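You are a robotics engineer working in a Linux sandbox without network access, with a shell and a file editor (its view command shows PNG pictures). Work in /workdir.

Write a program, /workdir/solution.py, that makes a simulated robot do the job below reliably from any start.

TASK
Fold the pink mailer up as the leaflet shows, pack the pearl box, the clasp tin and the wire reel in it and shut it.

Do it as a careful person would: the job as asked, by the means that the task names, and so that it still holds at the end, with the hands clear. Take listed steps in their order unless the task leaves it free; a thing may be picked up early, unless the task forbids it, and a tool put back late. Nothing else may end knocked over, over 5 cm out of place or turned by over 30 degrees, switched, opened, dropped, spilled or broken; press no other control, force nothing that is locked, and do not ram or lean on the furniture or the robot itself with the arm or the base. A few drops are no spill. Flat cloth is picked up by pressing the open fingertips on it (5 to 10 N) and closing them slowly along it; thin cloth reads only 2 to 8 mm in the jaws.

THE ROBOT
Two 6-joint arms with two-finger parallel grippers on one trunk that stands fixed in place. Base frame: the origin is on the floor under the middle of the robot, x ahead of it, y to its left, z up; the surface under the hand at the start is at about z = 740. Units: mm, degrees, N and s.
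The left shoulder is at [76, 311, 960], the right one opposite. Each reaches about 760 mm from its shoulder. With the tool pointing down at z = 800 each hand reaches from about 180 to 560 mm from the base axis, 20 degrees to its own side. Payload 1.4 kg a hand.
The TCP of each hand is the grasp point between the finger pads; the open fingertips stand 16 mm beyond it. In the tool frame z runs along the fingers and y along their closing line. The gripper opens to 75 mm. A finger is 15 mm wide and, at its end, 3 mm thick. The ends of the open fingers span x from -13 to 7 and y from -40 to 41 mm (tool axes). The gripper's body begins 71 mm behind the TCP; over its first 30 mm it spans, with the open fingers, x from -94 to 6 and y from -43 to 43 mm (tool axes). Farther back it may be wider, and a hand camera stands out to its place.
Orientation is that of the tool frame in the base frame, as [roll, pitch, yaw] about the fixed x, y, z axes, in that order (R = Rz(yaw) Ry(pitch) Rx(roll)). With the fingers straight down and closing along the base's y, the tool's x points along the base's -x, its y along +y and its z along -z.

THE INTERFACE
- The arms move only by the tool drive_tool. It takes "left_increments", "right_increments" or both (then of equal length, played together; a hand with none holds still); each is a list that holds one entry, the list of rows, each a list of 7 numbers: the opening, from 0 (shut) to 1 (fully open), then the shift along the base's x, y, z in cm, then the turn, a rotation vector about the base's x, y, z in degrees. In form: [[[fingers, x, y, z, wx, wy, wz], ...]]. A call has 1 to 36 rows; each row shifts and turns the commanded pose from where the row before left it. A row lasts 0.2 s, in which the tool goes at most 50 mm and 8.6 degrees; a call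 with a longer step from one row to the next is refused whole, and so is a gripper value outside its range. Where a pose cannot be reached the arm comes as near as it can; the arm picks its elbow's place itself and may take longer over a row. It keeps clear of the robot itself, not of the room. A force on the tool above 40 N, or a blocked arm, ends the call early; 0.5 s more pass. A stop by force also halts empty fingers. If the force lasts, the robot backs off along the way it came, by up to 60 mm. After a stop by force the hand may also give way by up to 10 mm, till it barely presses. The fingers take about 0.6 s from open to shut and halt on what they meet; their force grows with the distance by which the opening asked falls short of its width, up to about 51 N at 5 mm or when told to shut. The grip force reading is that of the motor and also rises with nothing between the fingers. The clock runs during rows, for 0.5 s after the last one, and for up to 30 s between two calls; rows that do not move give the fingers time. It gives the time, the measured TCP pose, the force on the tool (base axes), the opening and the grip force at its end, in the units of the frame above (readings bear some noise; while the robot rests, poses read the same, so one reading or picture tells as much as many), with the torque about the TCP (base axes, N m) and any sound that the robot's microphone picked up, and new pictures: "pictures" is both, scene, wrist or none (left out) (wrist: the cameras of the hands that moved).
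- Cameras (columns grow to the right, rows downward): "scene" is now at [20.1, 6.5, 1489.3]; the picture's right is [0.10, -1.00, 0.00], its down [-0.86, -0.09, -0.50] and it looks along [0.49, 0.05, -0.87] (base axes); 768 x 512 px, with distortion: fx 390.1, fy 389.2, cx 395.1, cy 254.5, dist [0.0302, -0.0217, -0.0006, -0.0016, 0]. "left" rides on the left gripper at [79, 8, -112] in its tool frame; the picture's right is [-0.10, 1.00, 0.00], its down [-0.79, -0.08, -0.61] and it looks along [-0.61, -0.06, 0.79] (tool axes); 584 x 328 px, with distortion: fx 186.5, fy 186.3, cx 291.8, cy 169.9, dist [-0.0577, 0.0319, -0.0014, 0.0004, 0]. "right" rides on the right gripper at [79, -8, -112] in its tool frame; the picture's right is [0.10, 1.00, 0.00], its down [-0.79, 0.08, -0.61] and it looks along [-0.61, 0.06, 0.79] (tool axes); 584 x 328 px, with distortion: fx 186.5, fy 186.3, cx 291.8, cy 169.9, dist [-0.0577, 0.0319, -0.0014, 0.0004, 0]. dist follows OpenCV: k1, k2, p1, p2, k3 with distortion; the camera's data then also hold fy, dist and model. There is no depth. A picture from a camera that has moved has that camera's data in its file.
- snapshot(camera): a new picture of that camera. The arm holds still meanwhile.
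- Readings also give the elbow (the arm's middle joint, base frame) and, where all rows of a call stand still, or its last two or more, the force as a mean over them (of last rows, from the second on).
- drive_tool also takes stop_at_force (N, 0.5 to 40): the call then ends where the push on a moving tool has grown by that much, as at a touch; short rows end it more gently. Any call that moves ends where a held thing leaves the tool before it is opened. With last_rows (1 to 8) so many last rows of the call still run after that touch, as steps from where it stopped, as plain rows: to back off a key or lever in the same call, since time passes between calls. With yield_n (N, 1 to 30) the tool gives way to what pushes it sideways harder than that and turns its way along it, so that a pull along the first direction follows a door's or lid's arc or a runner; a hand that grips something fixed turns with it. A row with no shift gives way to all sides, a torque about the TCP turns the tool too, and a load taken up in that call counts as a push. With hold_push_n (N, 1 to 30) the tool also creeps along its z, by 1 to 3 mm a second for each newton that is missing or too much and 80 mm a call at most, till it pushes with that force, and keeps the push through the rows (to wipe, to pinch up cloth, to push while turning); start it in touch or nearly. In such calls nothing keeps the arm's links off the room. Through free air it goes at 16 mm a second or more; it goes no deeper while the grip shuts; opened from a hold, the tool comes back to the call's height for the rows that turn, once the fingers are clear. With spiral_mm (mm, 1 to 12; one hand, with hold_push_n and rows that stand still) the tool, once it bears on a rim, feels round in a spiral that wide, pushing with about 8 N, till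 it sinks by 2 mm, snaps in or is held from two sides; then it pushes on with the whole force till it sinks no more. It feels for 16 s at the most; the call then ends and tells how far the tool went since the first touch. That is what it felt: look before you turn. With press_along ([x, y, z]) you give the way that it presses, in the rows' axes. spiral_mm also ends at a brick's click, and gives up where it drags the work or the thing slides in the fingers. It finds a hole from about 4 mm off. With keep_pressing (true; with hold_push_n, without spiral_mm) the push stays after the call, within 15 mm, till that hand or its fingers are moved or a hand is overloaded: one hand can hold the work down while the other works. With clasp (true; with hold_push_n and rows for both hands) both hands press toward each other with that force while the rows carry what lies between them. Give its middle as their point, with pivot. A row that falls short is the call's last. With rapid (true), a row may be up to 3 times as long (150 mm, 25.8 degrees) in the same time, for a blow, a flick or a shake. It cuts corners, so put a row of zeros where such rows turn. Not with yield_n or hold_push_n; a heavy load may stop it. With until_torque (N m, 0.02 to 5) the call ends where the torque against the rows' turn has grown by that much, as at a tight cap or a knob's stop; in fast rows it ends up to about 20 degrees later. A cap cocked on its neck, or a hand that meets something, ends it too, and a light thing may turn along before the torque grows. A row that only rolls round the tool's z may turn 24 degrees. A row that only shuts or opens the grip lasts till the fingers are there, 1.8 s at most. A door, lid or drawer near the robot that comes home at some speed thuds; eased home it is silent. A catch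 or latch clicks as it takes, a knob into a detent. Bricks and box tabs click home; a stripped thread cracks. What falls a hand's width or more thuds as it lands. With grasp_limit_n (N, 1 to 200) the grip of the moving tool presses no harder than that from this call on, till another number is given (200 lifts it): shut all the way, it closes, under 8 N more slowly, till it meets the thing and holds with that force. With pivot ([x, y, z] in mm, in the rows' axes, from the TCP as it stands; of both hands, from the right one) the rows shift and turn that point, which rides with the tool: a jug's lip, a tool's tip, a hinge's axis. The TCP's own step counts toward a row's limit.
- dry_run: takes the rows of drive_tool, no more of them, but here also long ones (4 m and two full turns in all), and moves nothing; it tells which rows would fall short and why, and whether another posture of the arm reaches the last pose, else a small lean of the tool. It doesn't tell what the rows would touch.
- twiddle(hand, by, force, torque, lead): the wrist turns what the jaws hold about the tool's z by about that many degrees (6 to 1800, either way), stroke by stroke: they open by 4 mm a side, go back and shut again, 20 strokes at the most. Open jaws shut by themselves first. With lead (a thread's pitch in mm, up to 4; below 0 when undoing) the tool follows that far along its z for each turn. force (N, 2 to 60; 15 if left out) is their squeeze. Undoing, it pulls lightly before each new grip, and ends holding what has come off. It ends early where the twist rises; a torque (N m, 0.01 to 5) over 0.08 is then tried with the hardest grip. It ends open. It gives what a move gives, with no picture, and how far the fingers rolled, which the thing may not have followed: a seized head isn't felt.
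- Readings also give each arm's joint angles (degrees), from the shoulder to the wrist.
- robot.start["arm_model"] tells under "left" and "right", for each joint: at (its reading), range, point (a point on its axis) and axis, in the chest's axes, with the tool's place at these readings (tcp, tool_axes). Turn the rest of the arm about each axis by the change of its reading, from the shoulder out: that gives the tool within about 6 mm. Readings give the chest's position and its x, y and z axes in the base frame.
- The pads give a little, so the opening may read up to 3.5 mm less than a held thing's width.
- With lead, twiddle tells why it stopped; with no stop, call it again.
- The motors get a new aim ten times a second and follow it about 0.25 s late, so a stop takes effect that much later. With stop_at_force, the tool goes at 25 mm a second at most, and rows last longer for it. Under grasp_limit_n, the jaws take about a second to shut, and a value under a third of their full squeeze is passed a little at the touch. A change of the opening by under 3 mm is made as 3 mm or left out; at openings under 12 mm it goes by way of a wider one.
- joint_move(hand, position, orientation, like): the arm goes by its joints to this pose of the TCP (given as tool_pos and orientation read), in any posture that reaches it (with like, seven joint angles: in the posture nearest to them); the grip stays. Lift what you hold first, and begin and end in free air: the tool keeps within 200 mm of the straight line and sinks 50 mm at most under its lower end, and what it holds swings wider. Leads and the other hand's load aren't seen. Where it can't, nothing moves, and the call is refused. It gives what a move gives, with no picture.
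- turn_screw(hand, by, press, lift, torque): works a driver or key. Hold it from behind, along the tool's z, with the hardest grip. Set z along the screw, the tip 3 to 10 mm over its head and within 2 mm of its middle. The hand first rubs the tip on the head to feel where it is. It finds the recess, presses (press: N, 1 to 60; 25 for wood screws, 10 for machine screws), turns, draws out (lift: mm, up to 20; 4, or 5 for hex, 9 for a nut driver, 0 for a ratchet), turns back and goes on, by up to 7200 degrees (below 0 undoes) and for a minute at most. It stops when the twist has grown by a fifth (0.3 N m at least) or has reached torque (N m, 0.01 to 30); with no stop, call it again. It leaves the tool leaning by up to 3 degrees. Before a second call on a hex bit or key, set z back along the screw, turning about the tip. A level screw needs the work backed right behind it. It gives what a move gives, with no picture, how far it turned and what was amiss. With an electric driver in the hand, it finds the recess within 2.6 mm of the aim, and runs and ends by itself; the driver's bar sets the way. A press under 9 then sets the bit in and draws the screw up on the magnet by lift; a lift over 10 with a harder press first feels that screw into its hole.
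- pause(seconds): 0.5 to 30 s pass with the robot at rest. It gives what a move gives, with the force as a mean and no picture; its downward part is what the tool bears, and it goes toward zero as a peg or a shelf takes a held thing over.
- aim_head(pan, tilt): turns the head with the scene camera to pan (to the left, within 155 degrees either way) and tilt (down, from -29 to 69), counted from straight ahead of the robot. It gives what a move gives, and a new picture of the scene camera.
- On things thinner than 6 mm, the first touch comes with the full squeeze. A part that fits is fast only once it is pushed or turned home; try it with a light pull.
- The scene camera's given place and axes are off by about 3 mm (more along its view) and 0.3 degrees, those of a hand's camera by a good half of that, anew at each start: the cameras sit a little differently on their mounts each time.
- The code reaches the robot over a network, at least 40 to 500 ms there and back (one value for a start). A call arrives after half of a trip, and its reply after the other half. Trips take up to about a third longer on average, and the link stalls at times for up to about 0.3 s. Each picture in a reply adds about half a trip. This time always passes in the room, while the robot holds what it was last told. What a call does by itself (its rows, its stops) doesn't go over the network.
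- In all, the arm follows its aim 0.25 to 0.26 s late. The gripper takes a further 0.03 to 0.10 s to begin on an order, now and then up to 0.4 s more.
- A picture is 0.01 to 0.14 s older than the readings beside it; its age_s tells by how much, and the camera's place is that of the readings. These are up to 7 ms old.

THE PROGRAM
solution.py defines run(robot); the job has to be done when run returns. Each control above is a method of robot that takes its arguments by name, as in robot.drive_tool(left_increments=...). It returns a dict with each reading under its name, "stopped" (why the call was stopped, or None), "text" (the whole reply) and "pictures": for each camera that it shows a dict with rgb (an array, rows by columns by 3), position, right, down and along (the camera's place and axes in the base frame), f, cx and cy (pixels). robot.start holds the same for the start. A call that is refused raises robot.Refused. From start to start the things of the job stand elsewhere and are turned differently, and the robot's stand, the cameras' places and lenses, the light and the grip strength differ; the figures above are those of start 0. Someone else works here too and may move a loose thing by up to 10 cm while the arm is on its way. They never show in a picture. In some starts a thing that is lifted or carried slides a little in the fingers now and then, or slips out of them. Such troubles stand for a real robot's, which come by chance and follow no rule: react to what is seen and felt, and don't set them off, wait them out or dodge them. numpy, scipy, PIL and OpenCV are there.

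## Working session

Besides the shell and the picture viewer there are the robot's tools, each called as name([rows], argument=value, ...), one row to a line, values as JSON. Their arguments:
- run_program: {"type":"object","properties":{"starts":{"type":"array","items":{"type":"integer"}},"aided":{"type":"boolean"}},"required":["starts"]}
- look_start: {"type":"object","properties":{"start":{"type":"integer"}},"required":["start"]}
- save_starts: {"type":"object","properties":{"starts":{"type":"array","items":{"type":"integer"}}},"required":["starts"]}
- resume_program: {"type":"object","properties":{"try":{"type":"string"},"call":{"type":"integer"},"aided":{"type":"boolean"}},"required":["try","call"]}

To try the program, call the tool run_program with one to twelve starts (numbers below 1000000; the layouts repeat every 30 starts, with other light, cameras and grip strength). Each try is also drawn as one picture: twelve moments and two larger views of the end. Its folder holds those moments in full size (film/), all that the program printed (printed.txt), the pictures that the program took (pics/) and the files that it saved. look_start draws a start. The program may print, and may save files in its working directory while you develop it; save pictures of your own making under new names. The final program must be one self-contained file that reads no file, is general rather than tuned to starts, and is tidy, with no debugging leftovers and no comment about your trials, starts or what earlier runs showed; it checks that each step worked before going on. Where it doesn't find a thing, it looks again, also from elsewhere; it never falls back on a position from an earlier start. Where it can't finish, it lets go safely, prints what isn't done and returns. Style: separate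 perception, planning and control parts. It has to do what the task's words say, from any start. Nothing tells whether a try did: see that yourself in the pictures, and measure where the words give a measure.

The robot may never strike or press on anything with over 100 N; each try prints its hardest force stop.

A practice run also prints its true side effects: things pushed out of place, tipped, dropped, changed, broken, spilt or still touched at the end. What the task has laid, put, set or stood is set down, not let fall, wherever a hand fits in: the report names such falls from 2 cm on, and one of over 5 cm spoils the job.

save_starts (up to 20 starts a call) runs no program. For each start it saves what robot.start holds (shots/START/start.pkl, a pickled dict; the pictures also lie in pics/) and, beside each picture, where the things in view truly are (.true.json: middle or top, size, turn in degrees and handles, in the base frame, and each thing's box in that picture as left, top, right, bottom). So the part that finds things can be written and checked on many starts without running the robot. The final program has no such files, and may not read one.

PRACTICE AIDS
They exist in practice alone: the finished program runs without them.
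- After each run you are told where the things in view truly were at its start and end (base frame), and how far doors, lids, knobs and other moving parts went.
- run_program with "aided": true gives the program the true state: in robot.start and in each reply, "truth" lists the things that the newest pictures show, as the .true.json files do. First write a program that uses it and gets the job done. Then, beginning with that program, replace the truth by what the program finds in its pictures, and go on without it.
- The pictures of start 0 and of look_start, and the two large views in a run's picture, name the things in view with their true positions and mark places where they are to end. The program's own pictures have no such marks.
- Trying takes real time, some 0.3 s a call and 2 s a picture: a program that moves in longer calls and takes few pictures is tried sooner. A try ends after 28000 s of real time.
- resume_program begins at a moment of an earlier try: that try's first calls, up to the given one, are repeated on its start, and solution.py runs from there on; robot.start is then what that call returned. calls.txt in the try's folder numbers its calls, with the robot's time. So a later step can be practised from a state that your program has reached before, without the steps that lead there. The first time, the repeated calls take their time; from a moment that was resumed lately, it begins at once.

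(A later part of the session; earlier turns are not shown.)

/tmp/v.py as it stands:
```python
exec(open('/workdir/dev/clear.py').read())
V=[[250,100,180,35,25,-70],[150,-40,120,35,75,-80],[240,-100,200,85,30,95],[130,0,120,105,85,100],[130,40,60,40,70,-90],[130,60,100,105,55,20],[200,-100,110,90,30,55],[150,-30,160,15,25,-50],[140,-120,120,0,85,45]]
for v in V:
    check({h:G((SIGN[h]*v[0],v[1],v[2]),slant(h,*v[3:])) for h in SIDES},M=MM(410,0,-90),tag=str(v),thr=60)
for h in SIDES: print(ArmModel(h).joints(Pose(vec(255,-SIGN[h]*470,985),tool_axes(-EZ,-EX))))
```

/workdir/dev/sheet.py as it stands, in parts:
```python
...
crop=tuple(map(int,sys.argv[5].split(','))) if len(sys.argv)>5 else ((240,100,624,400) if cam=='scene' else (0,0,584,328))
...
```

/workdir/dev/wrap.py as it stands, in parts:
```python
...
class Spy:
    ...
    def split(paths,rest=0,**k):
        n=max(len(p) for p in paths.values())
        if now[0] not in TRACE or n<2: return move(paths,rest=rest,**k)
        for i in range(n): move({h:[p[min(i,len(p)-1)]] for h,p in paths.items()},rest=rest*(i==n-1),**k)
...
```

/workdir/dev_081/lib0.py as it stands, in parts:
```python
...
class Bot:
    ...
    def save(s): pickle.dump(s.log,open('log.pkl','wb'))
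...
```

run_program(starts=[93,94,95,96,97,98,99,100,101,102,103,104])

```text
start 93: the program ran to its end; ended at 1479 s after 624 calls; force stops 0; side effects: none; picture: runs/155_start93/film.png
truly, at the start (base frame, mm): pink mailer middle [360.0, 81.0, 741.0], turned -101.0 degrees; pearl box middle [483.0, 365.0, 748.0], turned 34.0 degrees; pink mailer inside top [364.0, 81.0, 743.0], turned -101.0 degrees; clasp tin middle [375.0, 390.0, 748.0], turned -152.0 degrees; wire reel middle [511.0, -336.0, 748.0], turned -61.0 degrees; pink mailer right front ear middle [253.0, -21.0, 741.0], turned to -0.0 degrees (shut 90.0, open 0.0); pink mailer right outer wall middle [336.0, -46.0, 741.0], turned to -0.0 degrees (shut 90.0, open 0.0); pink mailer right wall top middle [330.0, -81.0, 741.0], turned to 0.0 degrees (shut 90.0, open 0.0); pink mailer right inner wall middle [323.0, -114.0, 741.0], turned to 0.0 degrees (shut 90.0, open 0.0); pink mailer front wall middle [273.0, 98.0, 741.0], turned to 0.0 degrees (shut 90.0, open 0.0); pink mailer right back ear middle [423.0, -52.0, 741.0], turned to 0.0 degrees (shut 90.0, open 0.0); pink mailer back wall middle [446.0, 65.0, 741.0], turned to -0.0 degrees (shut 90.0, open 0.0); pink mailer right lid wing middle [511.0, -59.0, 741.0], turned to 0.0 degrees (shut 90.0, open 0.0); pink mailer left front ear middle [296.0, 215.0, 741.0], turned to -0.0 degrees (shut 90.0, open 0.0); pink mailer left outer wall middle [384.0, 209.0, 741.0], turned to -0.0 degrees (shut 90.0, open 0.0); pink mailer lid middle [531.0, 50.0, 741.0], turned to -0.0 degrees (shut 90.0, open 0.0)
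truly, at the end (base frame, mm): 
truly, parts that move: pink mailer right front ear turns from 90 (shut) to 0 (open) degrees: -0 at the start, -23.9 to 170.4 on the way, 89.5 at the end; pink mailer right outer wall turns from 90 (shut) to 0 (open) degrees: -0 at the start, -0.1 to 90.4 on the way, 89.6 at the end; pink mailer right wall top turns from 90 (shut) to 0 (open) degrees: 0 at the start, -0.2 to 99.4 on the way, 82.8 at the end; pink mailer right inner wall turns from 90 (shut) to 0 (open) degrees: 0 at the start, 0 to 108.9 on the way, 96.5 at the end; pink mailer front wall turns from 90 (shut) to 0 (open) degrees: 0 at the start, 0 to 145 on the way, 89.2 at the end; pink mailer right back ear turns from 90 (shut) to 0 (open) degrees: 0 at the start, -56 to 149.2 on the way, 89.5 at the end; pink mailer back wall turns from 90 (shut) to 0 (open) degrees: -0 at the start, -0.1 to 154.3 on the way, 91.2 at the end; pink mailer right lid wing turns from 90 (shut) to 0 (open) degrees: 0 at the start, -15.4 to 91.4 on the way, 89 at the end
The mailer is folded, packed and shut.

start 94: the program ran to its end; ended at 1491 s after 639 calls; force stops 0; side effects: none; picture: runs/155_start94/film.png
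truly, at the start (base frame, mm): pink mailer middle [412.0, 240.0, 741.0], turned -83.0 degrees; pearl box middle [485.0, 560.0, 748.0], turned 31.0 degrees; pink mailer inside top [416.0, 240.0, 743.0], turned -83.0 degrees; clasp tin middle [618.0, 470.0, 748.0], turned 13.0 degrees; wire reel middle [597.0, -83.0, 748.0], turned -99.0 degrees; pink mailer left front ear middle [313.0, 349.0, 741.0], turned to -0.0 degrees (shut 90.0, open 0.0); pink mailer front wall middle [325.0, 230.0, 741.0], turned to 0.0 degrees (shut 90.0, open 0.0); pink mailer right front ear middle [340.0, 111.0, 741.0], turned to -0.0 degrees (shut 90.0, open 0.0); pink mailer left outer wall middle [397.0, 369.0, 741.0], turned to -0.0 degrees (shut 90.0, open 0.0); pink mailer left wall top middle [393.0, 404.0, 741.0], turned to 0.0 degrees (shut 90.0, open 0.0); pink mailer left inner wall middle [389.0, 438.0, 741.0], turned to 0.0 degrees (shut 90.0, open 0.0); pink mailer right inner wall middle [435.0, 42.0, 741.0], turned to 0.0 degrees (shut 90.0, open 0.0); pink mailer right wall top middle [431.0, 76.0, 741.0], turned to 0.0 degrees (shut 90.0, open 0.0); pink mailer right outer wall middle [427.0, 111.0, 741.0], turned to -0.0 degrees (shut 90.0, open 0.0); pink mailer left back ear middle [485.0, 369.0, 741.0], turned to 0.0 degrees (shut 90.0, open 0.0); pink mailer back wall middle [500.0, 250.0, 741.0], turned to -0.0 degrees (shut 90.0, open 0.0)
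truly, at the end (base frame, mm): 
truly, parts that move: pink mailer left front ear turns from 90 (shut) to 0 (open) degrees: -0 at the start, -27.6 to 164.3 on the way, 89.5 at the end; pink mailer front wall turns from 90 (shut) to 0 (open) degrees: 0 at the start, 0 to 146.4 on the way, 89.2 at the end; pink mailer right front ear turns from 90 (shut) to 0 (open) degrees: -0 at the start, -27.6 to 166.3 on the way, 89.5 at the end; pink mailer left outer wall turns from 90 (shut) to 0 (open) degrees: -0 at the start, -0.1 to 90.4 on the way, 89.6 at the end; pink mailer left wall top turns from 90 (shut) to 0 (open) degrees: 0 at the start, -0.3 to 98 on the way, 81 at the end; pink mailer left inner wall turns from 90 (shut) to 0 (open) degrees: 0 at the start, 0 to 111.9 on the way, 98.3 at the end; pink mailer right inner wall turns from 90 (shut) to 0 (open) degrees: 0 at the start, 0 to 110.5 on the way, 97.2 at the end; pink mailer right wall top turns from 90 (shut) to 0 (open) degrees: 0 at the start, -0.3 to 98.8 on the way, 82.1 at the end
The mailer is folded, packed and shut.

start 95: the program ran to its end; ended at 1603 s after 714 calls; force stops 1, the hardest at 40 N; side effects: none; picture: runs/155_start95/film.png
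truly, at the start (base frame, mm): pink mailer middle [428.0, 73.0, 741.0], turned -102.0 degrees; pearl box middle [369.0, 349.0, 748.0], turned -110.0 degrees; pink mailer inside top [432.0, 72.0, 743.0], turned -102.0 degrees; clasp tin middle [556.0, 449.0, 748.0], turned 139.0 degrees; wire reel middle [525.0, -235.0, 748.0], turned 157.0 degrees; pink mailer right front ear middle [317.0, -26.0, 741.0], turned to -0.0 degrees (shut 90.0, open 0.0); pink mailer left front ear middle [369.0, 208.0, 741.0], turned to -0.0 degrees (shut 90.0, open 0.0); pink mailer right outer wall middle [400.0, -54.0, 741.0], turned to -0.0 degrees (shut 90.0, open 0.0); pink mailer right wall top middle [392.0, -89.0, 741.0], turned to 0.0 degrees (shut 90.0, open 0.0); pink mailer front wall middle [342.0, 91.0, 741.0], turned to 0.0 degrees (shut 90.0, open 0.0); pink mailer right inner wall middle [385.0, -122.0, 741.0], turned to 0.0 degrees (shut 90.0, open 0.0); pink mailer left inner wall middle [470.0, 267.0, 741.0], turned to 0.0 degrees (shut 90.0, open 0.0); pink mailer left wall top middle [463.0, 234.0, 741.0], turned to 0.0 degrees (shut 90.0, open 0.0); pink mailer left outer wall middle [456.0, 200.0, 741.0], turned to -0.0 degrees (shut 90.0, open 0.0); pink mailer right back ear middle [487.0, -63.0, 741.0], turned to 0.0 degrees (shut 90.0, open 0.0); pink mailer back wall middle [514.0, 54.0, 741.0], turned to -0.0 degrees (shut 90.0, open 0.0)
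truly, at the end (base frame, mm): 
truly, parts that move: pink mailer right front ear turns from 90 (shut) to 0 (open) degrees: -0 at the start, -27.9 to 172 on the way, 89.5 at the end; pink mailer left front ear turns from 90 (shut) to 0 (open) degrees: -0 at the start, -27.9 to 163 on the way, 89.5 at the end; pink mailer right outer wall turns from 90 (shut) to 0 (open) degrees: -0 at the start, -0.1 to 90.4 on the way, 89.6 at the end; pink mailer right wall top turns from 90 (shut) to 0 (open) degrees: 0 at the start, -0.3 to 99.3 on the way, 83.1 at the end; pink mailer front wall turns from 90 (shut) to 0 (open) degrees: 0 at the start, 0 to 146.8 on the way, 89.2 at the end; pink mailer right inner wall turns from 90 (shut) to 0 (open) degrees: 0 at the start, -0.1 to 107.5 on the way, 96.2 at the end; pink mailer left inner wall turns from 90 (shut) to 0 (open) degrees: 0 at the start, 0 to 110.9 on the way, 97.9 at the end; pink mailer left wall top turns from 90 (shut) to 0 (open) degrees: 0 at the start, -0.3 to 97.8 on the way, 81.4 at the end
The mailer is folded, packed and shut.

start 96: the program ran to its end; ended at 1381 s after 646 calls; force stops 0; side effects: none; picture: runs/155_start96/film.png
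truly, at the start (base frame, mm): pink mailer middle [442.0, 131.0, 741.0], turned -94.0 degrees; pearl box middle [610.0, 354.0, 748.0], turned 77.0 degrees; pink mailer inside top [446.0, 130.0, 743.0], turned -94.0 degrees; clasp tin middle [655.0, 447.0, 748.0], turned 164.0 degrees; wire reel middle [646.0, -354.0, 748.0], turned 41.0 degrees; pink mailer left front ear middle [364.0, 256.0, 741.0], turned to -0.0 degrees (shut 90.0, open 0.0); pink mailer right front ear middle [347.0, 17.0, 741.0], turned to -0.0 degrees (shut 90.0, open 0.0); pink mailer front wall middle [354.0, 137.0, 741.0], turned to -0.0 degrees (shut 90.0, open 0.0); pink mailer right wall top middle [431.0, -34.0, 741.0], turned to 0.0 degrees (shut 90.0, open 0.0); pink mailer right outer wall middle [433.0, 1.0, 741.0], turned to -0.0 degrees (shut 90.0, open 0.0); pink mailer left outer wall middle [451.0, 260.0, 741.0], turned to -0.0 degrees (shut 90.0, open 0.0); pink mailer right inner wall middle [428.0, -68.0, 741.0], turned to 0.0 degrees (shut 90.0, open 0.0); pink mailer left wall top middle [453.0, 295.0, 741.0], turned to 0.0 degrees (shut 90.0, open 0.0); pink mailer left inner wall middle [456.0, 329.0, 741.0], turned to 0.0 degrees (shut 90.0, open 0.0); pink mailer left back ear middle [537.0, 244.0, 741.0], turned to 0.0 degrees (shut 90.0, open 0.0); pink mailer right back ear middle [520.0, 5.0, 741.0], turned to 0.0 degrees (shut 90.0, open 0.0)
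truly, at the end (base frame, mm): 
truly, parts that move: pink mailer left front ear turns from 90 (shut) to 0 (open) degrees: -0 at the start, -21.7 to 167 on the way, 89.5 at the end; pink mailer right front ear turns from 90 (shut) to 0 (open) degrees: -0 at the start, -21.7 to 169.4 on the way, 89.5 at the end; pink mailer front wall turns from 90 (shut) to 0 (open) degrees: -0 at the start, -0 to 144.3 on the way, 89.2 at the end; pink mailer right wall top turns from 90 (shut) to 0 (open) degrees: 0 at the start, -0.4 to 99.3 on the way, 82.8 at the end; pink mailer right outer wall turns from 90 (shut) to 0 (open) degrees: -0 at the start, -0.1 to 90.4 on the way, 89.6 at the end; pink mailer left outer wall turns from 90 (shut) to 0 (open) degrees: -0 at the start, -0.2 to 90.4 on the way, 89.6 at the end; pink mailer right inner wall turns from 90 (shut) to 0 (open) degrees: 0 at the start, 0 to 107.7 on the way, 96.6 at the end; pink mailer left wall top turns from 90 (shut) to 0 (open) degrees: 0 at the start, 0 to 98 on the way, 82.2 at the end
The mailer is folded, packed and shut.

start 97: the program ran to its end; ended at 1511 s after 677 calls; force stops 0; side effects: none; picture: runs/155_start97/film.png
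truly, at the start (base frame, mm): pink mailer middle [490.0, 75.0, 741.0], turned -165.0 degrees; pearl box middle [447.0, 506.0, 748.0], turned 77.0 degrees; pink mailer inside top [491.0, 71.0, 743.0], turned -165.0 degrees; clasp tin middle [643.0, 252.0, 748.0], turned 59.0 degrees; wire reel middle [436.0, -293.0, 748.0], turned 53.0 degrees; pink mailer right inner wall middle [297.0, 25.0, 741.0], turned to -0.0 degrees (shut 90.0, open 0.0); pink mailer right wall top middle [330.0, 33.0, 741.0], turned to -0.0 degrees (shut 90.0, open 0.0); pink mailer right front ear middle [352.0, 129.0, 741.0], turned to -0.0 degrees (shut 90.0, open 0.0); pink mailer right back ear middle [396.0, -39.0, 741.0], turned to 0.0 degrees (shut 90.0, open 0.0); pink mailer right outer wall middle [364.0, 42.0, 741.0], turned to -0.0 degrees (shut 90.0, open 0.0); pink mailer right lid wing middle [428.0, -122.0, 741.0], turned to 0.0 degrees (shut 90.0, open 0.0); pink mailer front wall middle [468.0, 160.0, 741.0], turned to 0.0 degrees (shut 90.0, open 0.0); pink mailer back wall middle [512.0, -10.0, 741.0], turned to -0.0 degrees (shut 90.0, open 0.0); pink mailer lid middle [534.0, -93.0, 741.0], turned to -0.0 degrees (shut 90.0, open 0.0); pink mailer left front ear middle [584.0, 190.0, 741.0], turned to -0.0 degrees (shut 90.0, open 0.0); pink mailer tuck flap middle [555.0, -174.0, 741.0], turned to -0.0 degrees (shut 90.0, open 0.0)
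truly, at the end (base frame, mm): 
truly, parts that move: pink mailer right inner wall turns from 90 (shut) to 0 (open) degrees: -0 at the start, -0 to 109 on the way, 96.5 at the end; pink mailer right wall top turns from 90 (shut) to 0 (open) degrees: -0 at the start, -0.5 to 99.2 on the way, 82.9 at the end; pink mailer right front ear turns from 90 (shut) to 0 (open) degrees: -0 at the start, -22.4 to 171.4 on the way, 89.5 at the end; pink mailer right back ear turns from 90 (shut) to 0 (open) degrees: 0 at the start, -69.4 to 155.2 on the way, 89.5 at the end; pink mailer right outer wall turns from 90 (shut) to 0 (open) degrees: -0 at the start, -0.1 to 90.4 on the way, 89.6 at the end; pink mailer right lid wing turns from 90 (shut) to 0 (open) degrees: 0 at the start, -18 to 89.2 on the way, 89 at the end; pink mailer front wall turns from 90 (shut) to 0 (open) degrees: 0 at the start, 0 to 144.5 on the way, 89.2 at the end; pink mailer back wall turns from 90 (shut) to 0 (open) degrees: -0 at the start, -0.1 to 158.3 on the way, 91.2 at the end
The mailer is folded, packed and shut.

start 98: the program ran to its end; ended at 1475 s after 675 calls; force stops 0; side effects: none; picture: runs/155_start98/film.png
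truly, at the start (base frame, mm): pink mailer middle [394.0, -21.0, 741.0], turned -88.0 degrees; pearl box middle [666.0, 266.0, 748.0], turned 91.0 degrees; pink mailer inside top [398.0, -21.0, 743.0], turned -88.0 degrees; clasp tin middle [423.0, 296.0, 748.0], turned 148.0 degrees; wire reel middle [491.0, -398.0, 748.0], turned 29.0 degrees; pink mailer right front ear middle [312.0, -144.0, 741.0], turned to -0.0 degrees (shut 90.0, open 0.0); pink mailer right outer wall middle [399.0, -151.0, 741.0], turned to -0.0 degrees (shut 90.0, open 0.0); pink mailer right wall top middle [400.0, -186.0, 741.0], turned to 0.0 degrees (shut 90.0, open 0.0); pink mailer front wall middle [306.0, -25.0, 741.0], turned to 0.0 degrees (shut 90.0, open 0.0); pink mailer right inner wall middle [402.0, -220.0, 741.0], turned to 0.0 degrees (shut 90.0, open 0.0); pink mailer left front ear middle [303.0, 95.0, 741.0], turned to -0.0 degrees (shut 90.0, open 0.0); pink mailer left inner wall middle [386.0, 178.0, 741.0], turned to 0.0 degrees (shut 90.0, open 0.0); pink mailer left wall top middle [387.0, 144.0, 741.0], turned to 0.0 degrees (shut 90.0, open 0.0); pink mailer left outer wall middle [389.0, 109.0, 741.0], turned to -0.0 degrees (shut 90.0, open 0.0); pink mailer right back ear middle [485.0, -138.0, 741.0], turned to 0.0 degrees (shut 90.0, open 0.0); pink mailer back wall middle [482.0, -18.0, 741.0], turned to -0.0 degrees (shut 90.0, open 0.0)
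truly, at the end (base frame, mm): 
truly, parts that move: pink mailer right front ear turns from 90 (shut) to 0 (open) degrees: -0 at the start, -25.5 to 168.2 on the way, 89.5 at the end; pink mailer right outer wall turns from 90 (shut) to 0 (open) degrees: -0 at the start, -0.1 to 90.4 on the way, 89.6 at the end; pink mailer right wall top turns from 90 (shut) to 0 (open) degrees: 0 at the start, -0.2 to 98.9 on the way, 83.7 at the end; pink mailer front wall turns from 90 (shut) to 0 (open) degrees: 0 at the start, 0 to 145.6 on the way, 89.2 at the end; pink mailer right inner wall turns from 90 (shut) to 0 (open) degrees: 0 at the start, 0 to 110.2 on the way, 95.7 at the end; pink mailer left front ear turns from 90 (shut) to 0 (open) degrees: -0 at the start, -25.5 to 168.3 on the way, 89.5 at the end; pink mailer left inner wall turns from 90 (shut) to 0 (open) degrees: 0 at the start, -0.1 to 110.8 on the way, 96.8 at the end; pink mailer left wall top turns from 90 (shut) to 0 (open) degrees: 0 at the start, -0.4 to 98.8 on the way, 82.5 at the end
The mailer is folded, packed and shut.

start 99: the program ran to its end; ended at 1586 s after 750 calls; force stops 0; side effects: none; picture: runs/155_start99/film.png
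truly, at the start (base frame, mm): pink mailer middle [456.0, -15.0, 741.0], turned 61.0 degrees; pearl box middle [421.0, 261.0, 748.0], turned 63.0 degrees; pink mailer inside top [452.0, -13.0, 743.0], turned 61.0 degrees; clasp tin middle [632.0, 221.0, 748.0], turned 170.0 degrees; wire reel middle [372.0, -323.0, 748.0], turned -161.0 degrees; pink mailer left back ear middle [321.0, -77.0, 741.0], turned to 0.0 degrees (shut 90.0, open 0.0); pink mailer left outer wall middle [392.0, -128.0, 741.0], turned to -0.0 degrees (shut 90.0, open 0.0); pink mailer left wall top middle [375.0, -158.0, 741.0], turned to 0.0 degrees (shut 90.0, open 0.0); pink mailer left inner wall middle [358.0, -188.0, 741.0], turned to 0.0 degrees (shut 90.0, open 0.0); pink mailer left lid wing middle [249.0, -25.0, 741.0], turned to 0.0 degrees (shut 90.0, open 0.0); pink mailer back wall middle [379.0, 29.0, 741.0], turned to -0.0 degrees (shut 90.0, open 0.0); pink mailer left front ear middle [472.0, -162.0, 741.0], turned to -0.0 degrees (shut 90.0, open 0.0); pink mailer lid middle [303.0, 71.0, 741.0], turned to -0.0 degrees (shut 90.0, open 0.0); pink mailer front wall middle [532.0, -58.0, 741.0], turned to 0.0 degrees (shut 90.0, open 0.0); pink mailer tuck flap middle [231.0, 111.0, 741.0], turned to -0.0 degrees (shut 90.0, open 0.0); pink mailer right back ear middle [439.0, 132.0, 741.0], turned to 0.0 degrees (shut 90.0, open 0.0)
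truly, at the end (base frame, mm): pink mailer middle [437.0, 18.0, 741.0], turned -86.0 degrees; pearl box middle [421.0, 443.0, 748.0], turned 22.0 degrees; pink mailer inside top [441.0, 18.0, 743.0], turned -86.0 degrees; clasp tin middle [546.0, 439.0, 748.0], turned -165.0 degrees; wire reel middle [356.0, -424.0, 748.0], turned 180.0 degrees; pink mailer left wall top middle [426.0, 155.0, 795.0], turned to 35.2 degrees (shut 90.0, open 0.0); pink mailer left inner wall middle [428.0, 126.0, 808.0], turned to 73.5 degrees (shut 90.0, open 0.0); pink mailer left lid wing middle [508.0, 134.0, 856.0], turned to 0.1 degrees (shut 90.0, open 0.0); pink mailer left outer wall middle [428.0, 135.0, 766.0], turned to 51.8 degrees (shut 90.0, open 0.0); pink mailer left front ear middle [395.0, 111.0, 774.0], turned to 86.7 degrees (shut 90.0, open 0.0); pink mailer right inner wall middle [451.0, -179.0, 751.0], turned to 16.8 degrees (shut 90.0, open 0.0); pink mailer right lid wing middle [529.0, -85.0, 855.0], turned to -11.2 degrees (shut 90.0, open 0.0); pink mailer left back ear middle [463.0, 116.0, 773.0], turned to 87.6 degrees (shut 90.0, open 0.0); pink mailer right front ear middle [410.0, -78.0, 774.0], turned to 92.4 degrees (shut 90.0, open 0.0); pink mailer right wall top middle [449.0, -147.0, 742.0], turned to 0.2 degrees (shut 90.0, open 0.0); pink mailer right outer wall middle [446.0, -112.0, 742.0], turned to 0.5 degrees (shut 90.0, open 0.0)
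truly, parts that move: pink mailer left back ear turns from 90 (shut) to 0 (open) degrees: 0 at the start, -53.4 to 156.7 on the way, 87.6 at the end; pink mailer left outer wall turns from 90 (shut) to 0 (open) degrees: -0 at the start, -0.1 to 90.5 on the way, 51.8 at the end; pink mailer left wall top turns from 90 (shut) to 0 (open) degrees: 0 at the start, -0.2 to 65 on the way, 35.2 at the end; pink mailer left inner wall turns from 90 (shut) to 0 (open) degrees: 0 at the start, -0.3 to 122.5 on the way, 73.5 at the end; pink mailer left lid wing turns from 90 (shut) to 0 (open) degrees: 0 at the start, 0 to 0.3 on the way, 0.1 at the end; pink mailer back wall turns from 90 (shut) to 0 (open) degrees: -0 at the start, -0.1 to 153.6 on the way, 85.7 at the end; pink mailer left front ear turns from 90 (shut) to 0 (open) degrees: -0 at the start, -21.5 to 166.7 on the way, 86.7 at the end; pink mailer lid turns from 90 (shut) to 0 (open) degrees: -0 at the start, -36 to 3.8 on the way, -15.8 at the end
Stopped: the left side wall does not lock. Not done: rolling and locking the left side wall; rolling and locking the right side wall; packing the three things; shutting the lid.

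start 100: the program ran to its end; ended at 1594 s after 697 calls; force stops 0; side effects: none; picture: runs/155_start100/film.png
truly, at the start (base frame, mm): pink mailer middle [480.0, -68.0, 741.0], turned 39.0 degrees; pearl box middle [454.0, 230.0, 748.0], turned -20.0 degrees; pink mailer inside top [478.0, -65.0, 743.0], turned 39.0 degrees; clasp tin middle [325.0, 265.0, 748.0], turned 69.0 degrees; wire reel middle [497.0, -289.0, 748.0], turned 167.0 degrees; pink mailer tuck flap middle [319.0, 132.0, 741.0], turned to -0.0 degrees (shut 90.0, open 0.0); pink mailer left back ear middle [333.0, -76.0, 741.0], turned to 0.0 degrees (shut 90.0, open 0.0); pink mailer left lid wing middle [285.0, -1.0, 741.0], turned to 0.0 degrees (shut 90.0, open 0.0); pink mailer lid middle [371.0, 68.0, 741.0], turned to -0.0 degrees (shut 90.0, open 0.0); pink mailer left inner wall middle [325.0, -193.0, 741.0], turned to 0.0 degrees (shut 90.0, open 0.0); pink mailer left wall top middle [352.0, -171.0, 741.0], turned to 0.0 degrees (shut 90.0, open 0.0); pink mailer left outer wall middle [379.0, -150.0, 741.0], turned to -0.0 degrees (shut 90.0, open 0.0); pink mailer right lid wing middle [457.0, 137.0, 741.0], turned to 0.0 degrees (shut 90.0, open 0.0); pink mailer back wall middle [425.0, 1.0, 741.0], turned to -0.0 degrees (shut 90.0, open 0.0); pink mailer left front ear middle [441.0, -211.0, 741.0], turned to -0.0 degrees (shut 90.0, open 0.0); pink mailer right back ear middle [520.0, 74.0, 741.0], turned to 0.0 degrees (shut 90.0, open 0.0)
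truly, at the end (base frame, mm): 
truly, parts that move: pink mailer tuck flap turns from 90 (shut) to 0 (open) degrees: -0 at the start, -1.3 to 115.8 on the way, 88.4 at the end; pink mailer left back ear turns from 90 (shut) to 0 (open) degrees: 0 at the start, -47.7 to 156.6 on the way, 89.5 at the end; pink mailer left lid wing turns from 90 (shut) to 0 (open) degrees: 0 at the start, 0 to 92.3 on the way, 89 at the end; pink mailer lid turns from 90 (shut) to 0 (open) degrees: -0 at the start, -31.7 to 91.2 on the way, 91.2 at the end; pink mailer left inner wall turns from 90 (shut) to 0 (open) degrees: 0 at the start, 0 to 111.2 on the way, 97.9 at the end; pink mailer left wall top turns from 90 (shut) to 0 (open) degrees: 0 at the start, -0.1 to 97.5 on the way, 81.4 at the end; pink mailer left outer wall turns from 90 (shut) to 0 (open) degrees: -0 at the start, -0.1 to 90.4 on the way, 89.6 at the end; pink mailer right lid wing turns from 90 (shut) to 0 (open) degrees: 0 at the start, -15.8 to 90.6 on the way, 89 at the end
The mailer is folded, packed and shut.

start 101: the program ran to its end; ended at 1680 s after 667 calls; force stops 1, the hardest at 40 N; side effects: none; picture: runs/155_start101/film.png
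truly, at the start (base frame, mm): pink mailer middle [335.0, -54.0, 741.0], turned -119.0 degrees; pearl box middle [406.0, 259.0, 748.0], turned 15.0 degrees; pink mailer inside top [339.0, -56.0, 743.0], turned -119.0 degrees; clasp tin middle [287.0, 359.0, 748.0], turned -175.0 degrees; wire reel middle [379.0, -328.0, 748.0], turned -107.0 degrees; pink mailer left inner wall middle [431.0, 120.0, 741.0], turned to 0.0 degrees (shut 90.0, open 0.0); pink mailer left wall top middle [414.0, 90.0, 741.0], turned to 0.0 degrees (shut 90.0, open 0.0); pink mailer left front ear middle [317.0, 92.0, 741.0], turned to -0.0 degrees (shut 90.0, open 0.0); pink mailer right front ear middle [202.0, -118.0, 741.0], turned to -0.0 degrees (shut 90.0, open 0.0); pink mailer left outer wall middle [398.0, 60.0, 741.0], turned to -0.0 degrees (shut 90.0, open 0.0); pink mailer front wall middle [258.0, -12.0, 741.0], turned to 0.0 degrees (shut 90.0, open 0.0); pink mailer right outer wall middle [273.0, -168.0, 741.0], turned to -0.0 degrees (shut 90.0, open 0.0); pink mailer right wall top middle [256.0, -199.0, 741.0], turned to 0.0 degrees (shut 90.0, open 0.0); pink mailer right inner wall middle [240.0, -229.0, 741.0], turned to 0.0 degrees (shut 90.0, open 0.0); pink mailer right back ear middle [354.0, -201.0, 741.0], turned to 0.0 degrees (shut 90.0, open 0.0); pink mailer back wall middle [413.0, -97.0, 741.0], turned to -0.0 degrees (shut 90.0, open 0.0)
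truly, at the end (base frame, mm): 
truly, parts that move: pink mailer left inner wall turns from 90 (shut) to 0 (open) degrees: 0 at the start, -0.1 to 112.8 on the way, 98.4 at the end; pink mailer left wall top turns from 90 (shut) to 0 (open) degrees: 0 at the start, -0.4 to 93.5 on the way, 80.9 at the end; pink mailer left front ear turns from 90 (shut) to 0 (open) degrees: -0 at the start, -17.6 to 167.5 on the way, 89.5 at the end; pink mailer right front ear turns from 90 (shut) to 0 (open) degrees: -0 at the start, -17.6 to 171.2 on the way, 89.5 at the end; pink mailer left outer wall turns from 90 (shut) to 0 (open) degrees: -0 at the start, -0.1 to 90.5 on the way, 89.6 at the end; pink mailer front wall turns from 90 (shut) to 0 (open) degrees: 0 at the start, 0 to 142.9 on the way, 89.2 at the end; pink mailer right outer wall turns from 90 (shut) to 0 (open) degrees: -0 at the start, -0.1 to 90.4 on the way, 89.6 at the end; pink mailer right wall top turns from 90 (shut) to 0 (open) degrees: 0 at the start, -0.2 to 99.2 on the way, 83.4 at the end
The mailer is folded, packed and shut.

start 102: the program ran to its end; ended at 1426 s after 701 calls; force stops 1, the hardest at 40 N; side effects: none; picture: runs/155_start102/film.png
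truly, at the start (base frame, mm): pink mailer middle [453.0, 6.0, 741.0], turned -57.0 degrees; pearl box middle [408.0, 301.0, 748.0], turned 171.0 degrees; pink mailer inside top [457.0, 8.0, 743.0], turned -57.0 degrees; clasp tin middle [447.0, 446.0, 748.0], turned 176.0 degrees; wire reel middle [376.0, -349.0, 748.0], turned 133.0 degrees; pink mailer front wall middle [380.0, -42.0, 741.0], turned to 0.0 degrees (shut 90.0, open 0.0); pink mailer right front ear middle [446.0, -142.0, 741.0], turned to -0.0 degrees (shut 90.0, open 0.0); pink mailer left front ear middle [315.0, 59.0, 741.0], turned to -0.0 degrees (shut 90.0, open 0.0); pink mailer left inner wall middle [345.0, 173.0, 741.0], turned to 0.0 degrees (shut 90.0, open 0.0); pink mailer left wall top middle [363.0, 144.0, 741.0], turned to 0.0 degrees (shut 90.0, open 0.0); pink mailer right outer wall middle [524.0, -103.0, 741.0], turned to -0.0 degrees (shut 90.0, open 0.0); pink mailer left outer wall middle [382.0, 115.0, 741.0], turned to -0.0 degrees (shut 90.0, open 0.0); pink mailer right wall top middle [543.0, -132.0, 741.0], turned to 0.0 degrees (shut 90.0, open 0.0); pink mailer right inner wall middle [561.0, -161.0, 741.0], turned to 0.0 degrees (shut 90.0, open 0.0); pink mailer left back ear middle [461.0, 154.0, 741.0], turned to 0.0 degrees (shut 90.0, open 0.0); pink mailer back wall middle [527.0, 54.0, 741.0], turned to -0.0 degrees (shut 90.0, open 0.0)
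truly, at the end (base frame, mm): 
truly, parts that move: pink mailer front wall turns from 90 (shut) to 0 (open) degrees: 0 at the start, 0 to 144.8 on the way, 89.2 at the end; pink mailer right front ear turns from 90 (shut) to 0 (open) degrees: -0 at the start, -23.1 to 168.9 on the way, 89.5 at the end; pink mailer left front ear turns from 90 (shut) to 0 (open) degrees: -0 at the start, -23.1 to 160.8 on the way, 89.5 at the end; pink mailer left inner wall turns from 90 (shut) to 0 (open) degrees: 0 at the start, 0 to 110.2 on the way, 95.9 at the end; pink mailer left wall top turns from 90 (shut) to 0 (open) degrees: 0 at the start, -0.2 to 99 on the way, 83.4 at the end; pink mailer right outer wall turns from 90 (shut) to 0 (open) degrees: -0 at the start, -0.1 to 90.3 on the way, 89.6 at the end; pink mailer left outer wall turns from 90 (shut) to 0 (open) degrees: -0 at the start, -0.7 to 90.4 on the way, 89.6 at the end; pink mailer right wall top turns from 90 (shut) to 0 (open) degrees: 0 at the start, -0.3 to 99.2 on the way, 83 at the end
The mailer is folded, packed and shut.

start 103: the program ran to its end; ended at 1740 s after 696 calls; force stops 0; side effects: none; picture: runs/155_start103/film.png
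truly, at the start (base frame, mm): pink mailer middle [415.0, 95.0, 741.0], turned -101.0 degrees; pearl box middle [334.0, 420.0, 748.0], turned -74.0 degrees; pink mailer inside top [419.0, 94.0, 743.0], turned -101.0 degrees; clasp tin middle [538.0, 354.0, 748.0], turned 47.0 degrees; wire reel middle [614.0, -211.0, 748.0], turned -33.0 degrees; pink mailer right front ear middle [307.0, -7.0, 741.0], turned to -0.0 degrees (shut 90.0, open 0.0); pink mailer left inner wall middle [453.0, 290.0, 741.0], turned to 0.0 degrees (shut 90.0, open 0.0); pink mailer left front ear middle [353.0, 229.0, 741.0], turned to -0.0 degrees (shut 90.0, open 0.0); pink mailer left wall top middle [447.0, 256.0, 741.0], turned to 0.0 degrees (shut 90.0, open 0.0); pink mailer right wall top middle [384.0, -67.0, 741.0], turned to 0.0 degrees (shut 90.0, open 0.0); pink mailer right inner wall middle [377.0, -101.0, 741.0], turned to 0.0 degrees (shut 90.0, open 0.0); pink mailer right outer wall middle [390.0, -33.0, 741.0], turned to -0.0 degrees (shut 90.0, open 0.0); pink mailer left outer wall middle [440.0, 222.0, 741.0], turned to -0.0 degrees (shut 90.0, open 0.0); pink mailer front wall middle [329.0, 111.0, 741.0], turned to 0.0 degrees (shut 90.0, open 0.0); pink mailer left back ear middle [523.0, 196.0, 741.0], turned to 0.0 degrees (shut 90.0, open 0.0); pink mailer right back ear middle [477.0, -40.0, 741.0], turned to 0.0 degrees (shut 90.0, open 0.0)
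truly, at the end (base frame, mm): 
truly, parts that move: pink mailer right front ear turns from 90 (shut) to 0 (open) degrees: -0 at the start, -29.7 to 169.1 on the way, 89.5 at the end; pink mailer left inner wall turns from 90 (shut) to 0 (open) degrees: 0 at the start, -0.1 to 110.1 on the way, 97 at the end; pink mailer left front ear turns from 90 (shut) to 0 (open) degrees: -0 at the start, -29.7 to 166 on the way, 89.5 at the end; pink mailer left wall top turns from 90 (shut) to 0 (open) degrees: 0 at the start, -0.4 to 96.7 on the way, 82.3 at the end; pink mailer right wall top turns from 90 (shut) to 0 (open) degrees: 0 at the start, -0.3 to 98.9 on the way, 82.1 at the end; pink mailer right inner wall turns from 90 (shut) to 0 (open) degrees: 0 at the start, 0 to 111.6 on the way, 97.2 at the end; pink mailer right outer wall turns from 90 (shut) to 0 (open) degrees: -0 at the start, -0.1 to 90.4 on the way, 89.6 at the end; pink mailer left outer wall turns from 90 (shut) to 0 (open) degrees: -0 at the start, -0.1 to 90.4 on the way, 89.6 at the end
The mailer is folded, packed and shut.

start 104: the program ran to its end; ended at 1431 s after 631 calls; force stops 0; side effects: none; picture: runs/155_start104/film.png
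truly, at the start (base frame, mm): pink mailer middle [481.0, 78.0, 741.0], turned -67.0 degrees; pearl box middle [530.0, 351.0, 748.0], turned 139.0 degrees; pink mailer inside top [484.0, 80.0, 743.0], turned -67.0 degrees; clasp tin middle [686.0, 318.0, 748.0], turned 132.0 degrees; wire reel middle [553.0, -277.0, 748.0], turned 21.0 degrees; pink mailer front wall middle [400.0, 44.0, 741.0], turned to 0.0 degrees (shut 90.0, open 0.0); pink mailer right front ear middle [448.0, -66.0, 741.0], turned to -0.0 degrees (shut 90.0, open 0.0); pink mailer left front ear middle [354.0, 155.0, 741.0], turned to -0.0 degrees (shut 90.0, open 0.0); pink mailer right outer wall middle [531.0, -42.0, 741.0], turned to -0.0 degrees (shut 90.0, open 0.0); pink mailer right wall top middle [545.0, -74.0, 741.0], turned to 0.0 degrees (shut 90.0, open 0.0); pink mailer left inner wall middle [403.0, 262.0, 741.0], turned to 0.0 degrees (shut 90.0, open 0.0); pink mailer right inner wall middle [558.0, -105.0, 741.0], turned to 0.0 degrees (shut 90.0, open 0.0); pink mailer left outer wall middle [430.0, 198.0, 741.0], turned to -0.0 degrees (shut 90.0, open 0.0); pink mailer left wall top middle [416.0, 230.0, 741.0], turned to 0.0 degrees (shut 90.0, open 0.0); pink mailer back wall middle [562.0, 112.0, 741.0], turned to -0.0 degrees (shut 90.0, open 0.0); pink mailer right back ear middle [607.0, 1.0, 741.0], turned to 0.0 degrees (shut 90.0, open 0.0)
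truly, at the end (base frame, mm): 
truly, parts that move: pink mailer front wall turns from 90 (shut) to 0 (open) degrees: 0 at the start, 0 to 145.8 on the way, 89.2 at the end; pink mailer right front ear turns from 90 (shut) to 0 (open) degrees: -0 at the start, -26 to 168.5 on the way, 89.5 at the end; pink mailer left front ear turns from 90 (shut) to 0 (open) degrees: -0 at the start, -26 to 168.4 on the way, 89.5 at the end; pink mailer right outer wall turns from 90 (shut) to 0 (open) degrees: -0 at the start, -0.1 to 90.4 on the way, 89.6 at the end; pink mailer right wall top turns from 90 (shut) to 0 (open) degrees: 0 at the start, -0.3 to 99.3 on the way, 83 at the end; pink mailer left inner wall turns from 90 (shut) to 0 (open) degrees: 0 at the start, -0.1 to 109.7 on the way, 98.1 at the end; pink mailer right inner wall turns from 90 (shut) to 0 (open) degrees: 0 at the start, 0 to 110.2 on the way, 96.4 at the end; pink mailer left outer wall turns from 90 (shut) to 0 (open) degrees: -0 at the start, -0.2 to 90.4 on the way, 89.6 at the end
The mailer is folded, packed and shut.
```

```bash
cd /workdir && cat > dev/ends.py <<'P'
import sys,glob
from PIL import Image,ImageDraw
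runs=sorted(glob.glob(f'/workdir/runs/{sys.argv[1]}_start*'),key=lambda r:int(r.split('start')[-1]))
W,H=400,300; S=Image.new('RGB',(4*W,(len(runs)+3)//4*H))
for i,r in enumerate(runs):
    im=Image.open(sorted(glob.glob(r+'/film/*.png'))[-1]).convert('RGB'); w,h=im.size
    c=im.crop((int(w*.5-w*.13),int(h*.40),int(w*.5+w*.13),int(h*.40+w*.195))).resize((W,H),Image.LANCZOS)
    ImageDraw.Draw(c).text((4,4),r.split('/')[-1],fill='yellow'); S.paste(c,(i%4*W,i//4*H))
S.save('/tmp/ends.png'); print(im.size)
P
python3 dev/ends.py 155; tail -5 runs/155_start99/calls.txt | cut -c1-200; ls runs/155_start99/pics | wc -l; ls runs/155_start99/pics | tail -40 | tr '\n' ' '
```

```text
(640, 400)
746 1579.8 s drive_tool
747 1580.8 s drive_tool
748 1582.0 s drive_tool
749 1583.7 s drive_tool
750 1585.9 s drive_tool
220
431_scene.json 431_scene.png 467_scene.json 467_scene.png 468_left.json 468_left.png 469_right.json 469_right.png 471_scene.json 471_scene.png 545_scene.json 545_scene.png 546_left.json 546_left.png 547_right.json 547_right.png 549_scene.json 549_scene.png 622_scene.json 622_scene.png 623_left.json 623_left.png 624_right.json 624_right.png 626_scene.json 626_scene.png 702_scene.json 702_scene.png 703_left.json 703_left.png 704_right.json 704_right.png 706_scene.json 706_scene.png 783_scene.json 783_scene.png 784_left.json 784_left.png 785_right.json 785_right.png 
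```

View /tmp/ends.png

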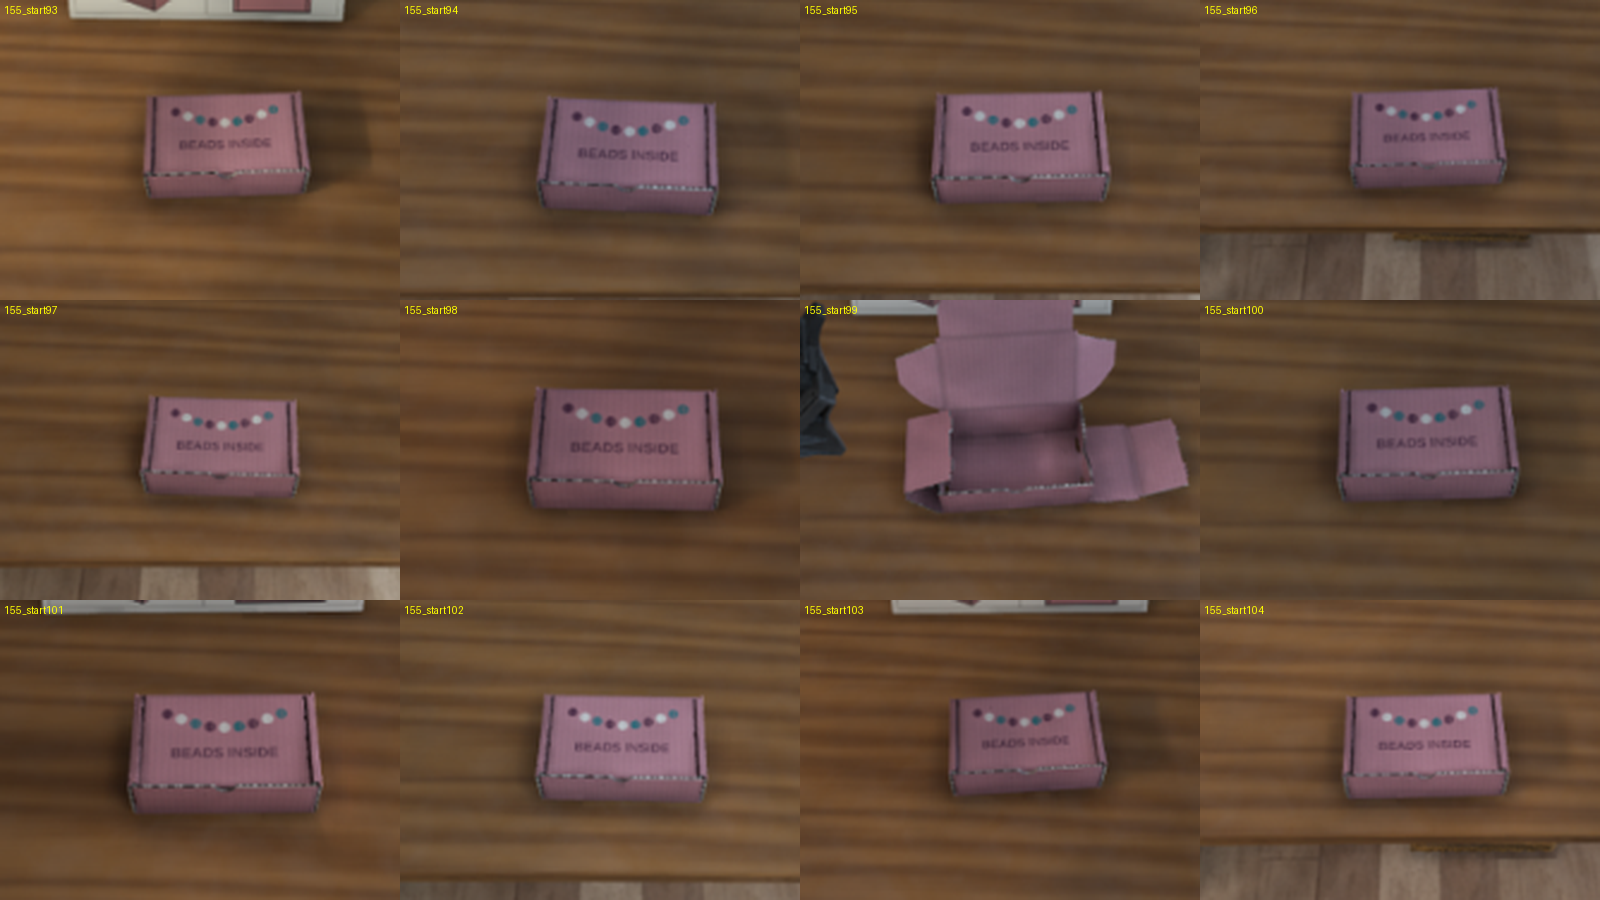

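```bash
cd /workdir && cp solution.py /workdir/dev/solution_v155.py && cat dev/sheet.py dev/foreign.py dev/xf.py; python3 - <<'P'
from PIL import Image,ImageDraw
r='runs/155_start99/pics/'
S=Image.new('RGB',(1600,1000))
for i,(a,b) in enumerate([(467,468),(545,546),(622,623),(702,703),(783,784)]):
    im=Image.open(f'{r}{a}_scene.png').convert('RGB').crop((290,190,490,340)).resize((320,240),Image.LANCZOS); S.paste(im,(i*320,0))
    im=Image.open(f'{r}{b}_left.png').convert('RGB').crop((130,20,450,328)); S.paste(im,(i*320,240))
    im=Image.open(f'{r}{b+1}_right.png').convert('RGB').crop((130,20,450,328)); S.paste(im,(i*320,550))
S.crop((0,0,1600,860)).save('/tmp/a.png')
P
```

```text
import sys,glob,os
from PIL import Image,ImageDraw
# sheet.py RUN from to [cam] [crop]
R=glob.glob(f'/workdir/runs/{sys.argv[1]}*/pics/')[0]; a,b=int(sys.argv[2]),int(sys.argv[3]); cam=sys.argv[4] if len(sys.argv)>4 else 'scene'
crop=tuple(map(int,sys.argv[5].split(','))) if len(sys.argv)>5 else ((240,100,624,400) if cam=='scene' else (0,0,584,328))
fs=[f for f in sorted(glob.glob(R+f'*_{cam}.png')) if a<=int(os.path.basename(f).split('_')[0])<=b][:16]
w,h=crop[2]-crop[0],crop[3]-crop[1]; sc=float(os.environ.get('SC',1)); w,h=int(w*sc),int(h*sc); n=max(1,1600//w)
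im=Image.new('RGB',(n*w,-(-len(fs)//n)*h))
for k,f in enumerate(fs):
    p=Image.open(f).crop(crop).resize((w,h),Image.LANCZOS); ImageDraw.Draw(p).text((5,5),os.path.basename(f),fill='yellow'); im.paste(p,(k%n*w,k//n*h))
im.save('/tmp/a.png')
# pictures of an unlogged run, placed with the calibration of a logged run of the same start
exec(open('/workdir/dev/v.py').read().split("if __name__")[0])
from PIL import Image
def shot(f):
    j=json.load(open(f[:-4]+'.json')); j['rgb']=np.array(Image.open(f).convert('RGB')); j.setdefault('f',j.get('fx')); return j
def cam_of(j): return Pose(vec(*j['position']),Rotation.from_matrix(np.column_stack([j['right'],j['down'],j['along']])).as_matrix())
def eyes_for(logged):
    L=load(logged); e=L['log'][-1]; hands={}; mount={}
    for h in SIDES:
        x=[x for x in L['log'] if h in x['r']['pictures'] and 'left_tool_pos' in x['r']][0]; hands[h]=hand_of(x,h); hands[h].model.errors=e['errors'][h]; mount[h]=hands[h].tcp.inverse()@cam_of(x['r']['pictures'][h])
    E=Eyes(None,hands); E.calibration.scene_errors=e['scene']; E.backdrop=L['backdrop']
    def place(h,f,gap=75):
        H=hands[h]; H.tcp=cam_of(shot(f))@mount[h].inverse(); H.q=H.model.read_joints(H.tcp); H.gap=gap
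    return E,place,L
_restore=restore
def restore(job,spy,state):
    step=_restore(job,spy,state)
    for h in SIDES: a=job.motion[h]; a.goal=a.goal.opened(a.gap*(a.gap>1)); a.forget_aim()
    spy.snapshot(camera='scene'); e=job.eyes
    e.mailer=Mailer(spy.M,{**e.mailer.angles,**{k:spy.ang[k] for k in spy.fresh}}); job.hands.frame=spy.M
    print({abbr(k):round(v) for k,v in e.mailer.angles.items() if abs(v)>3})
    return step
```

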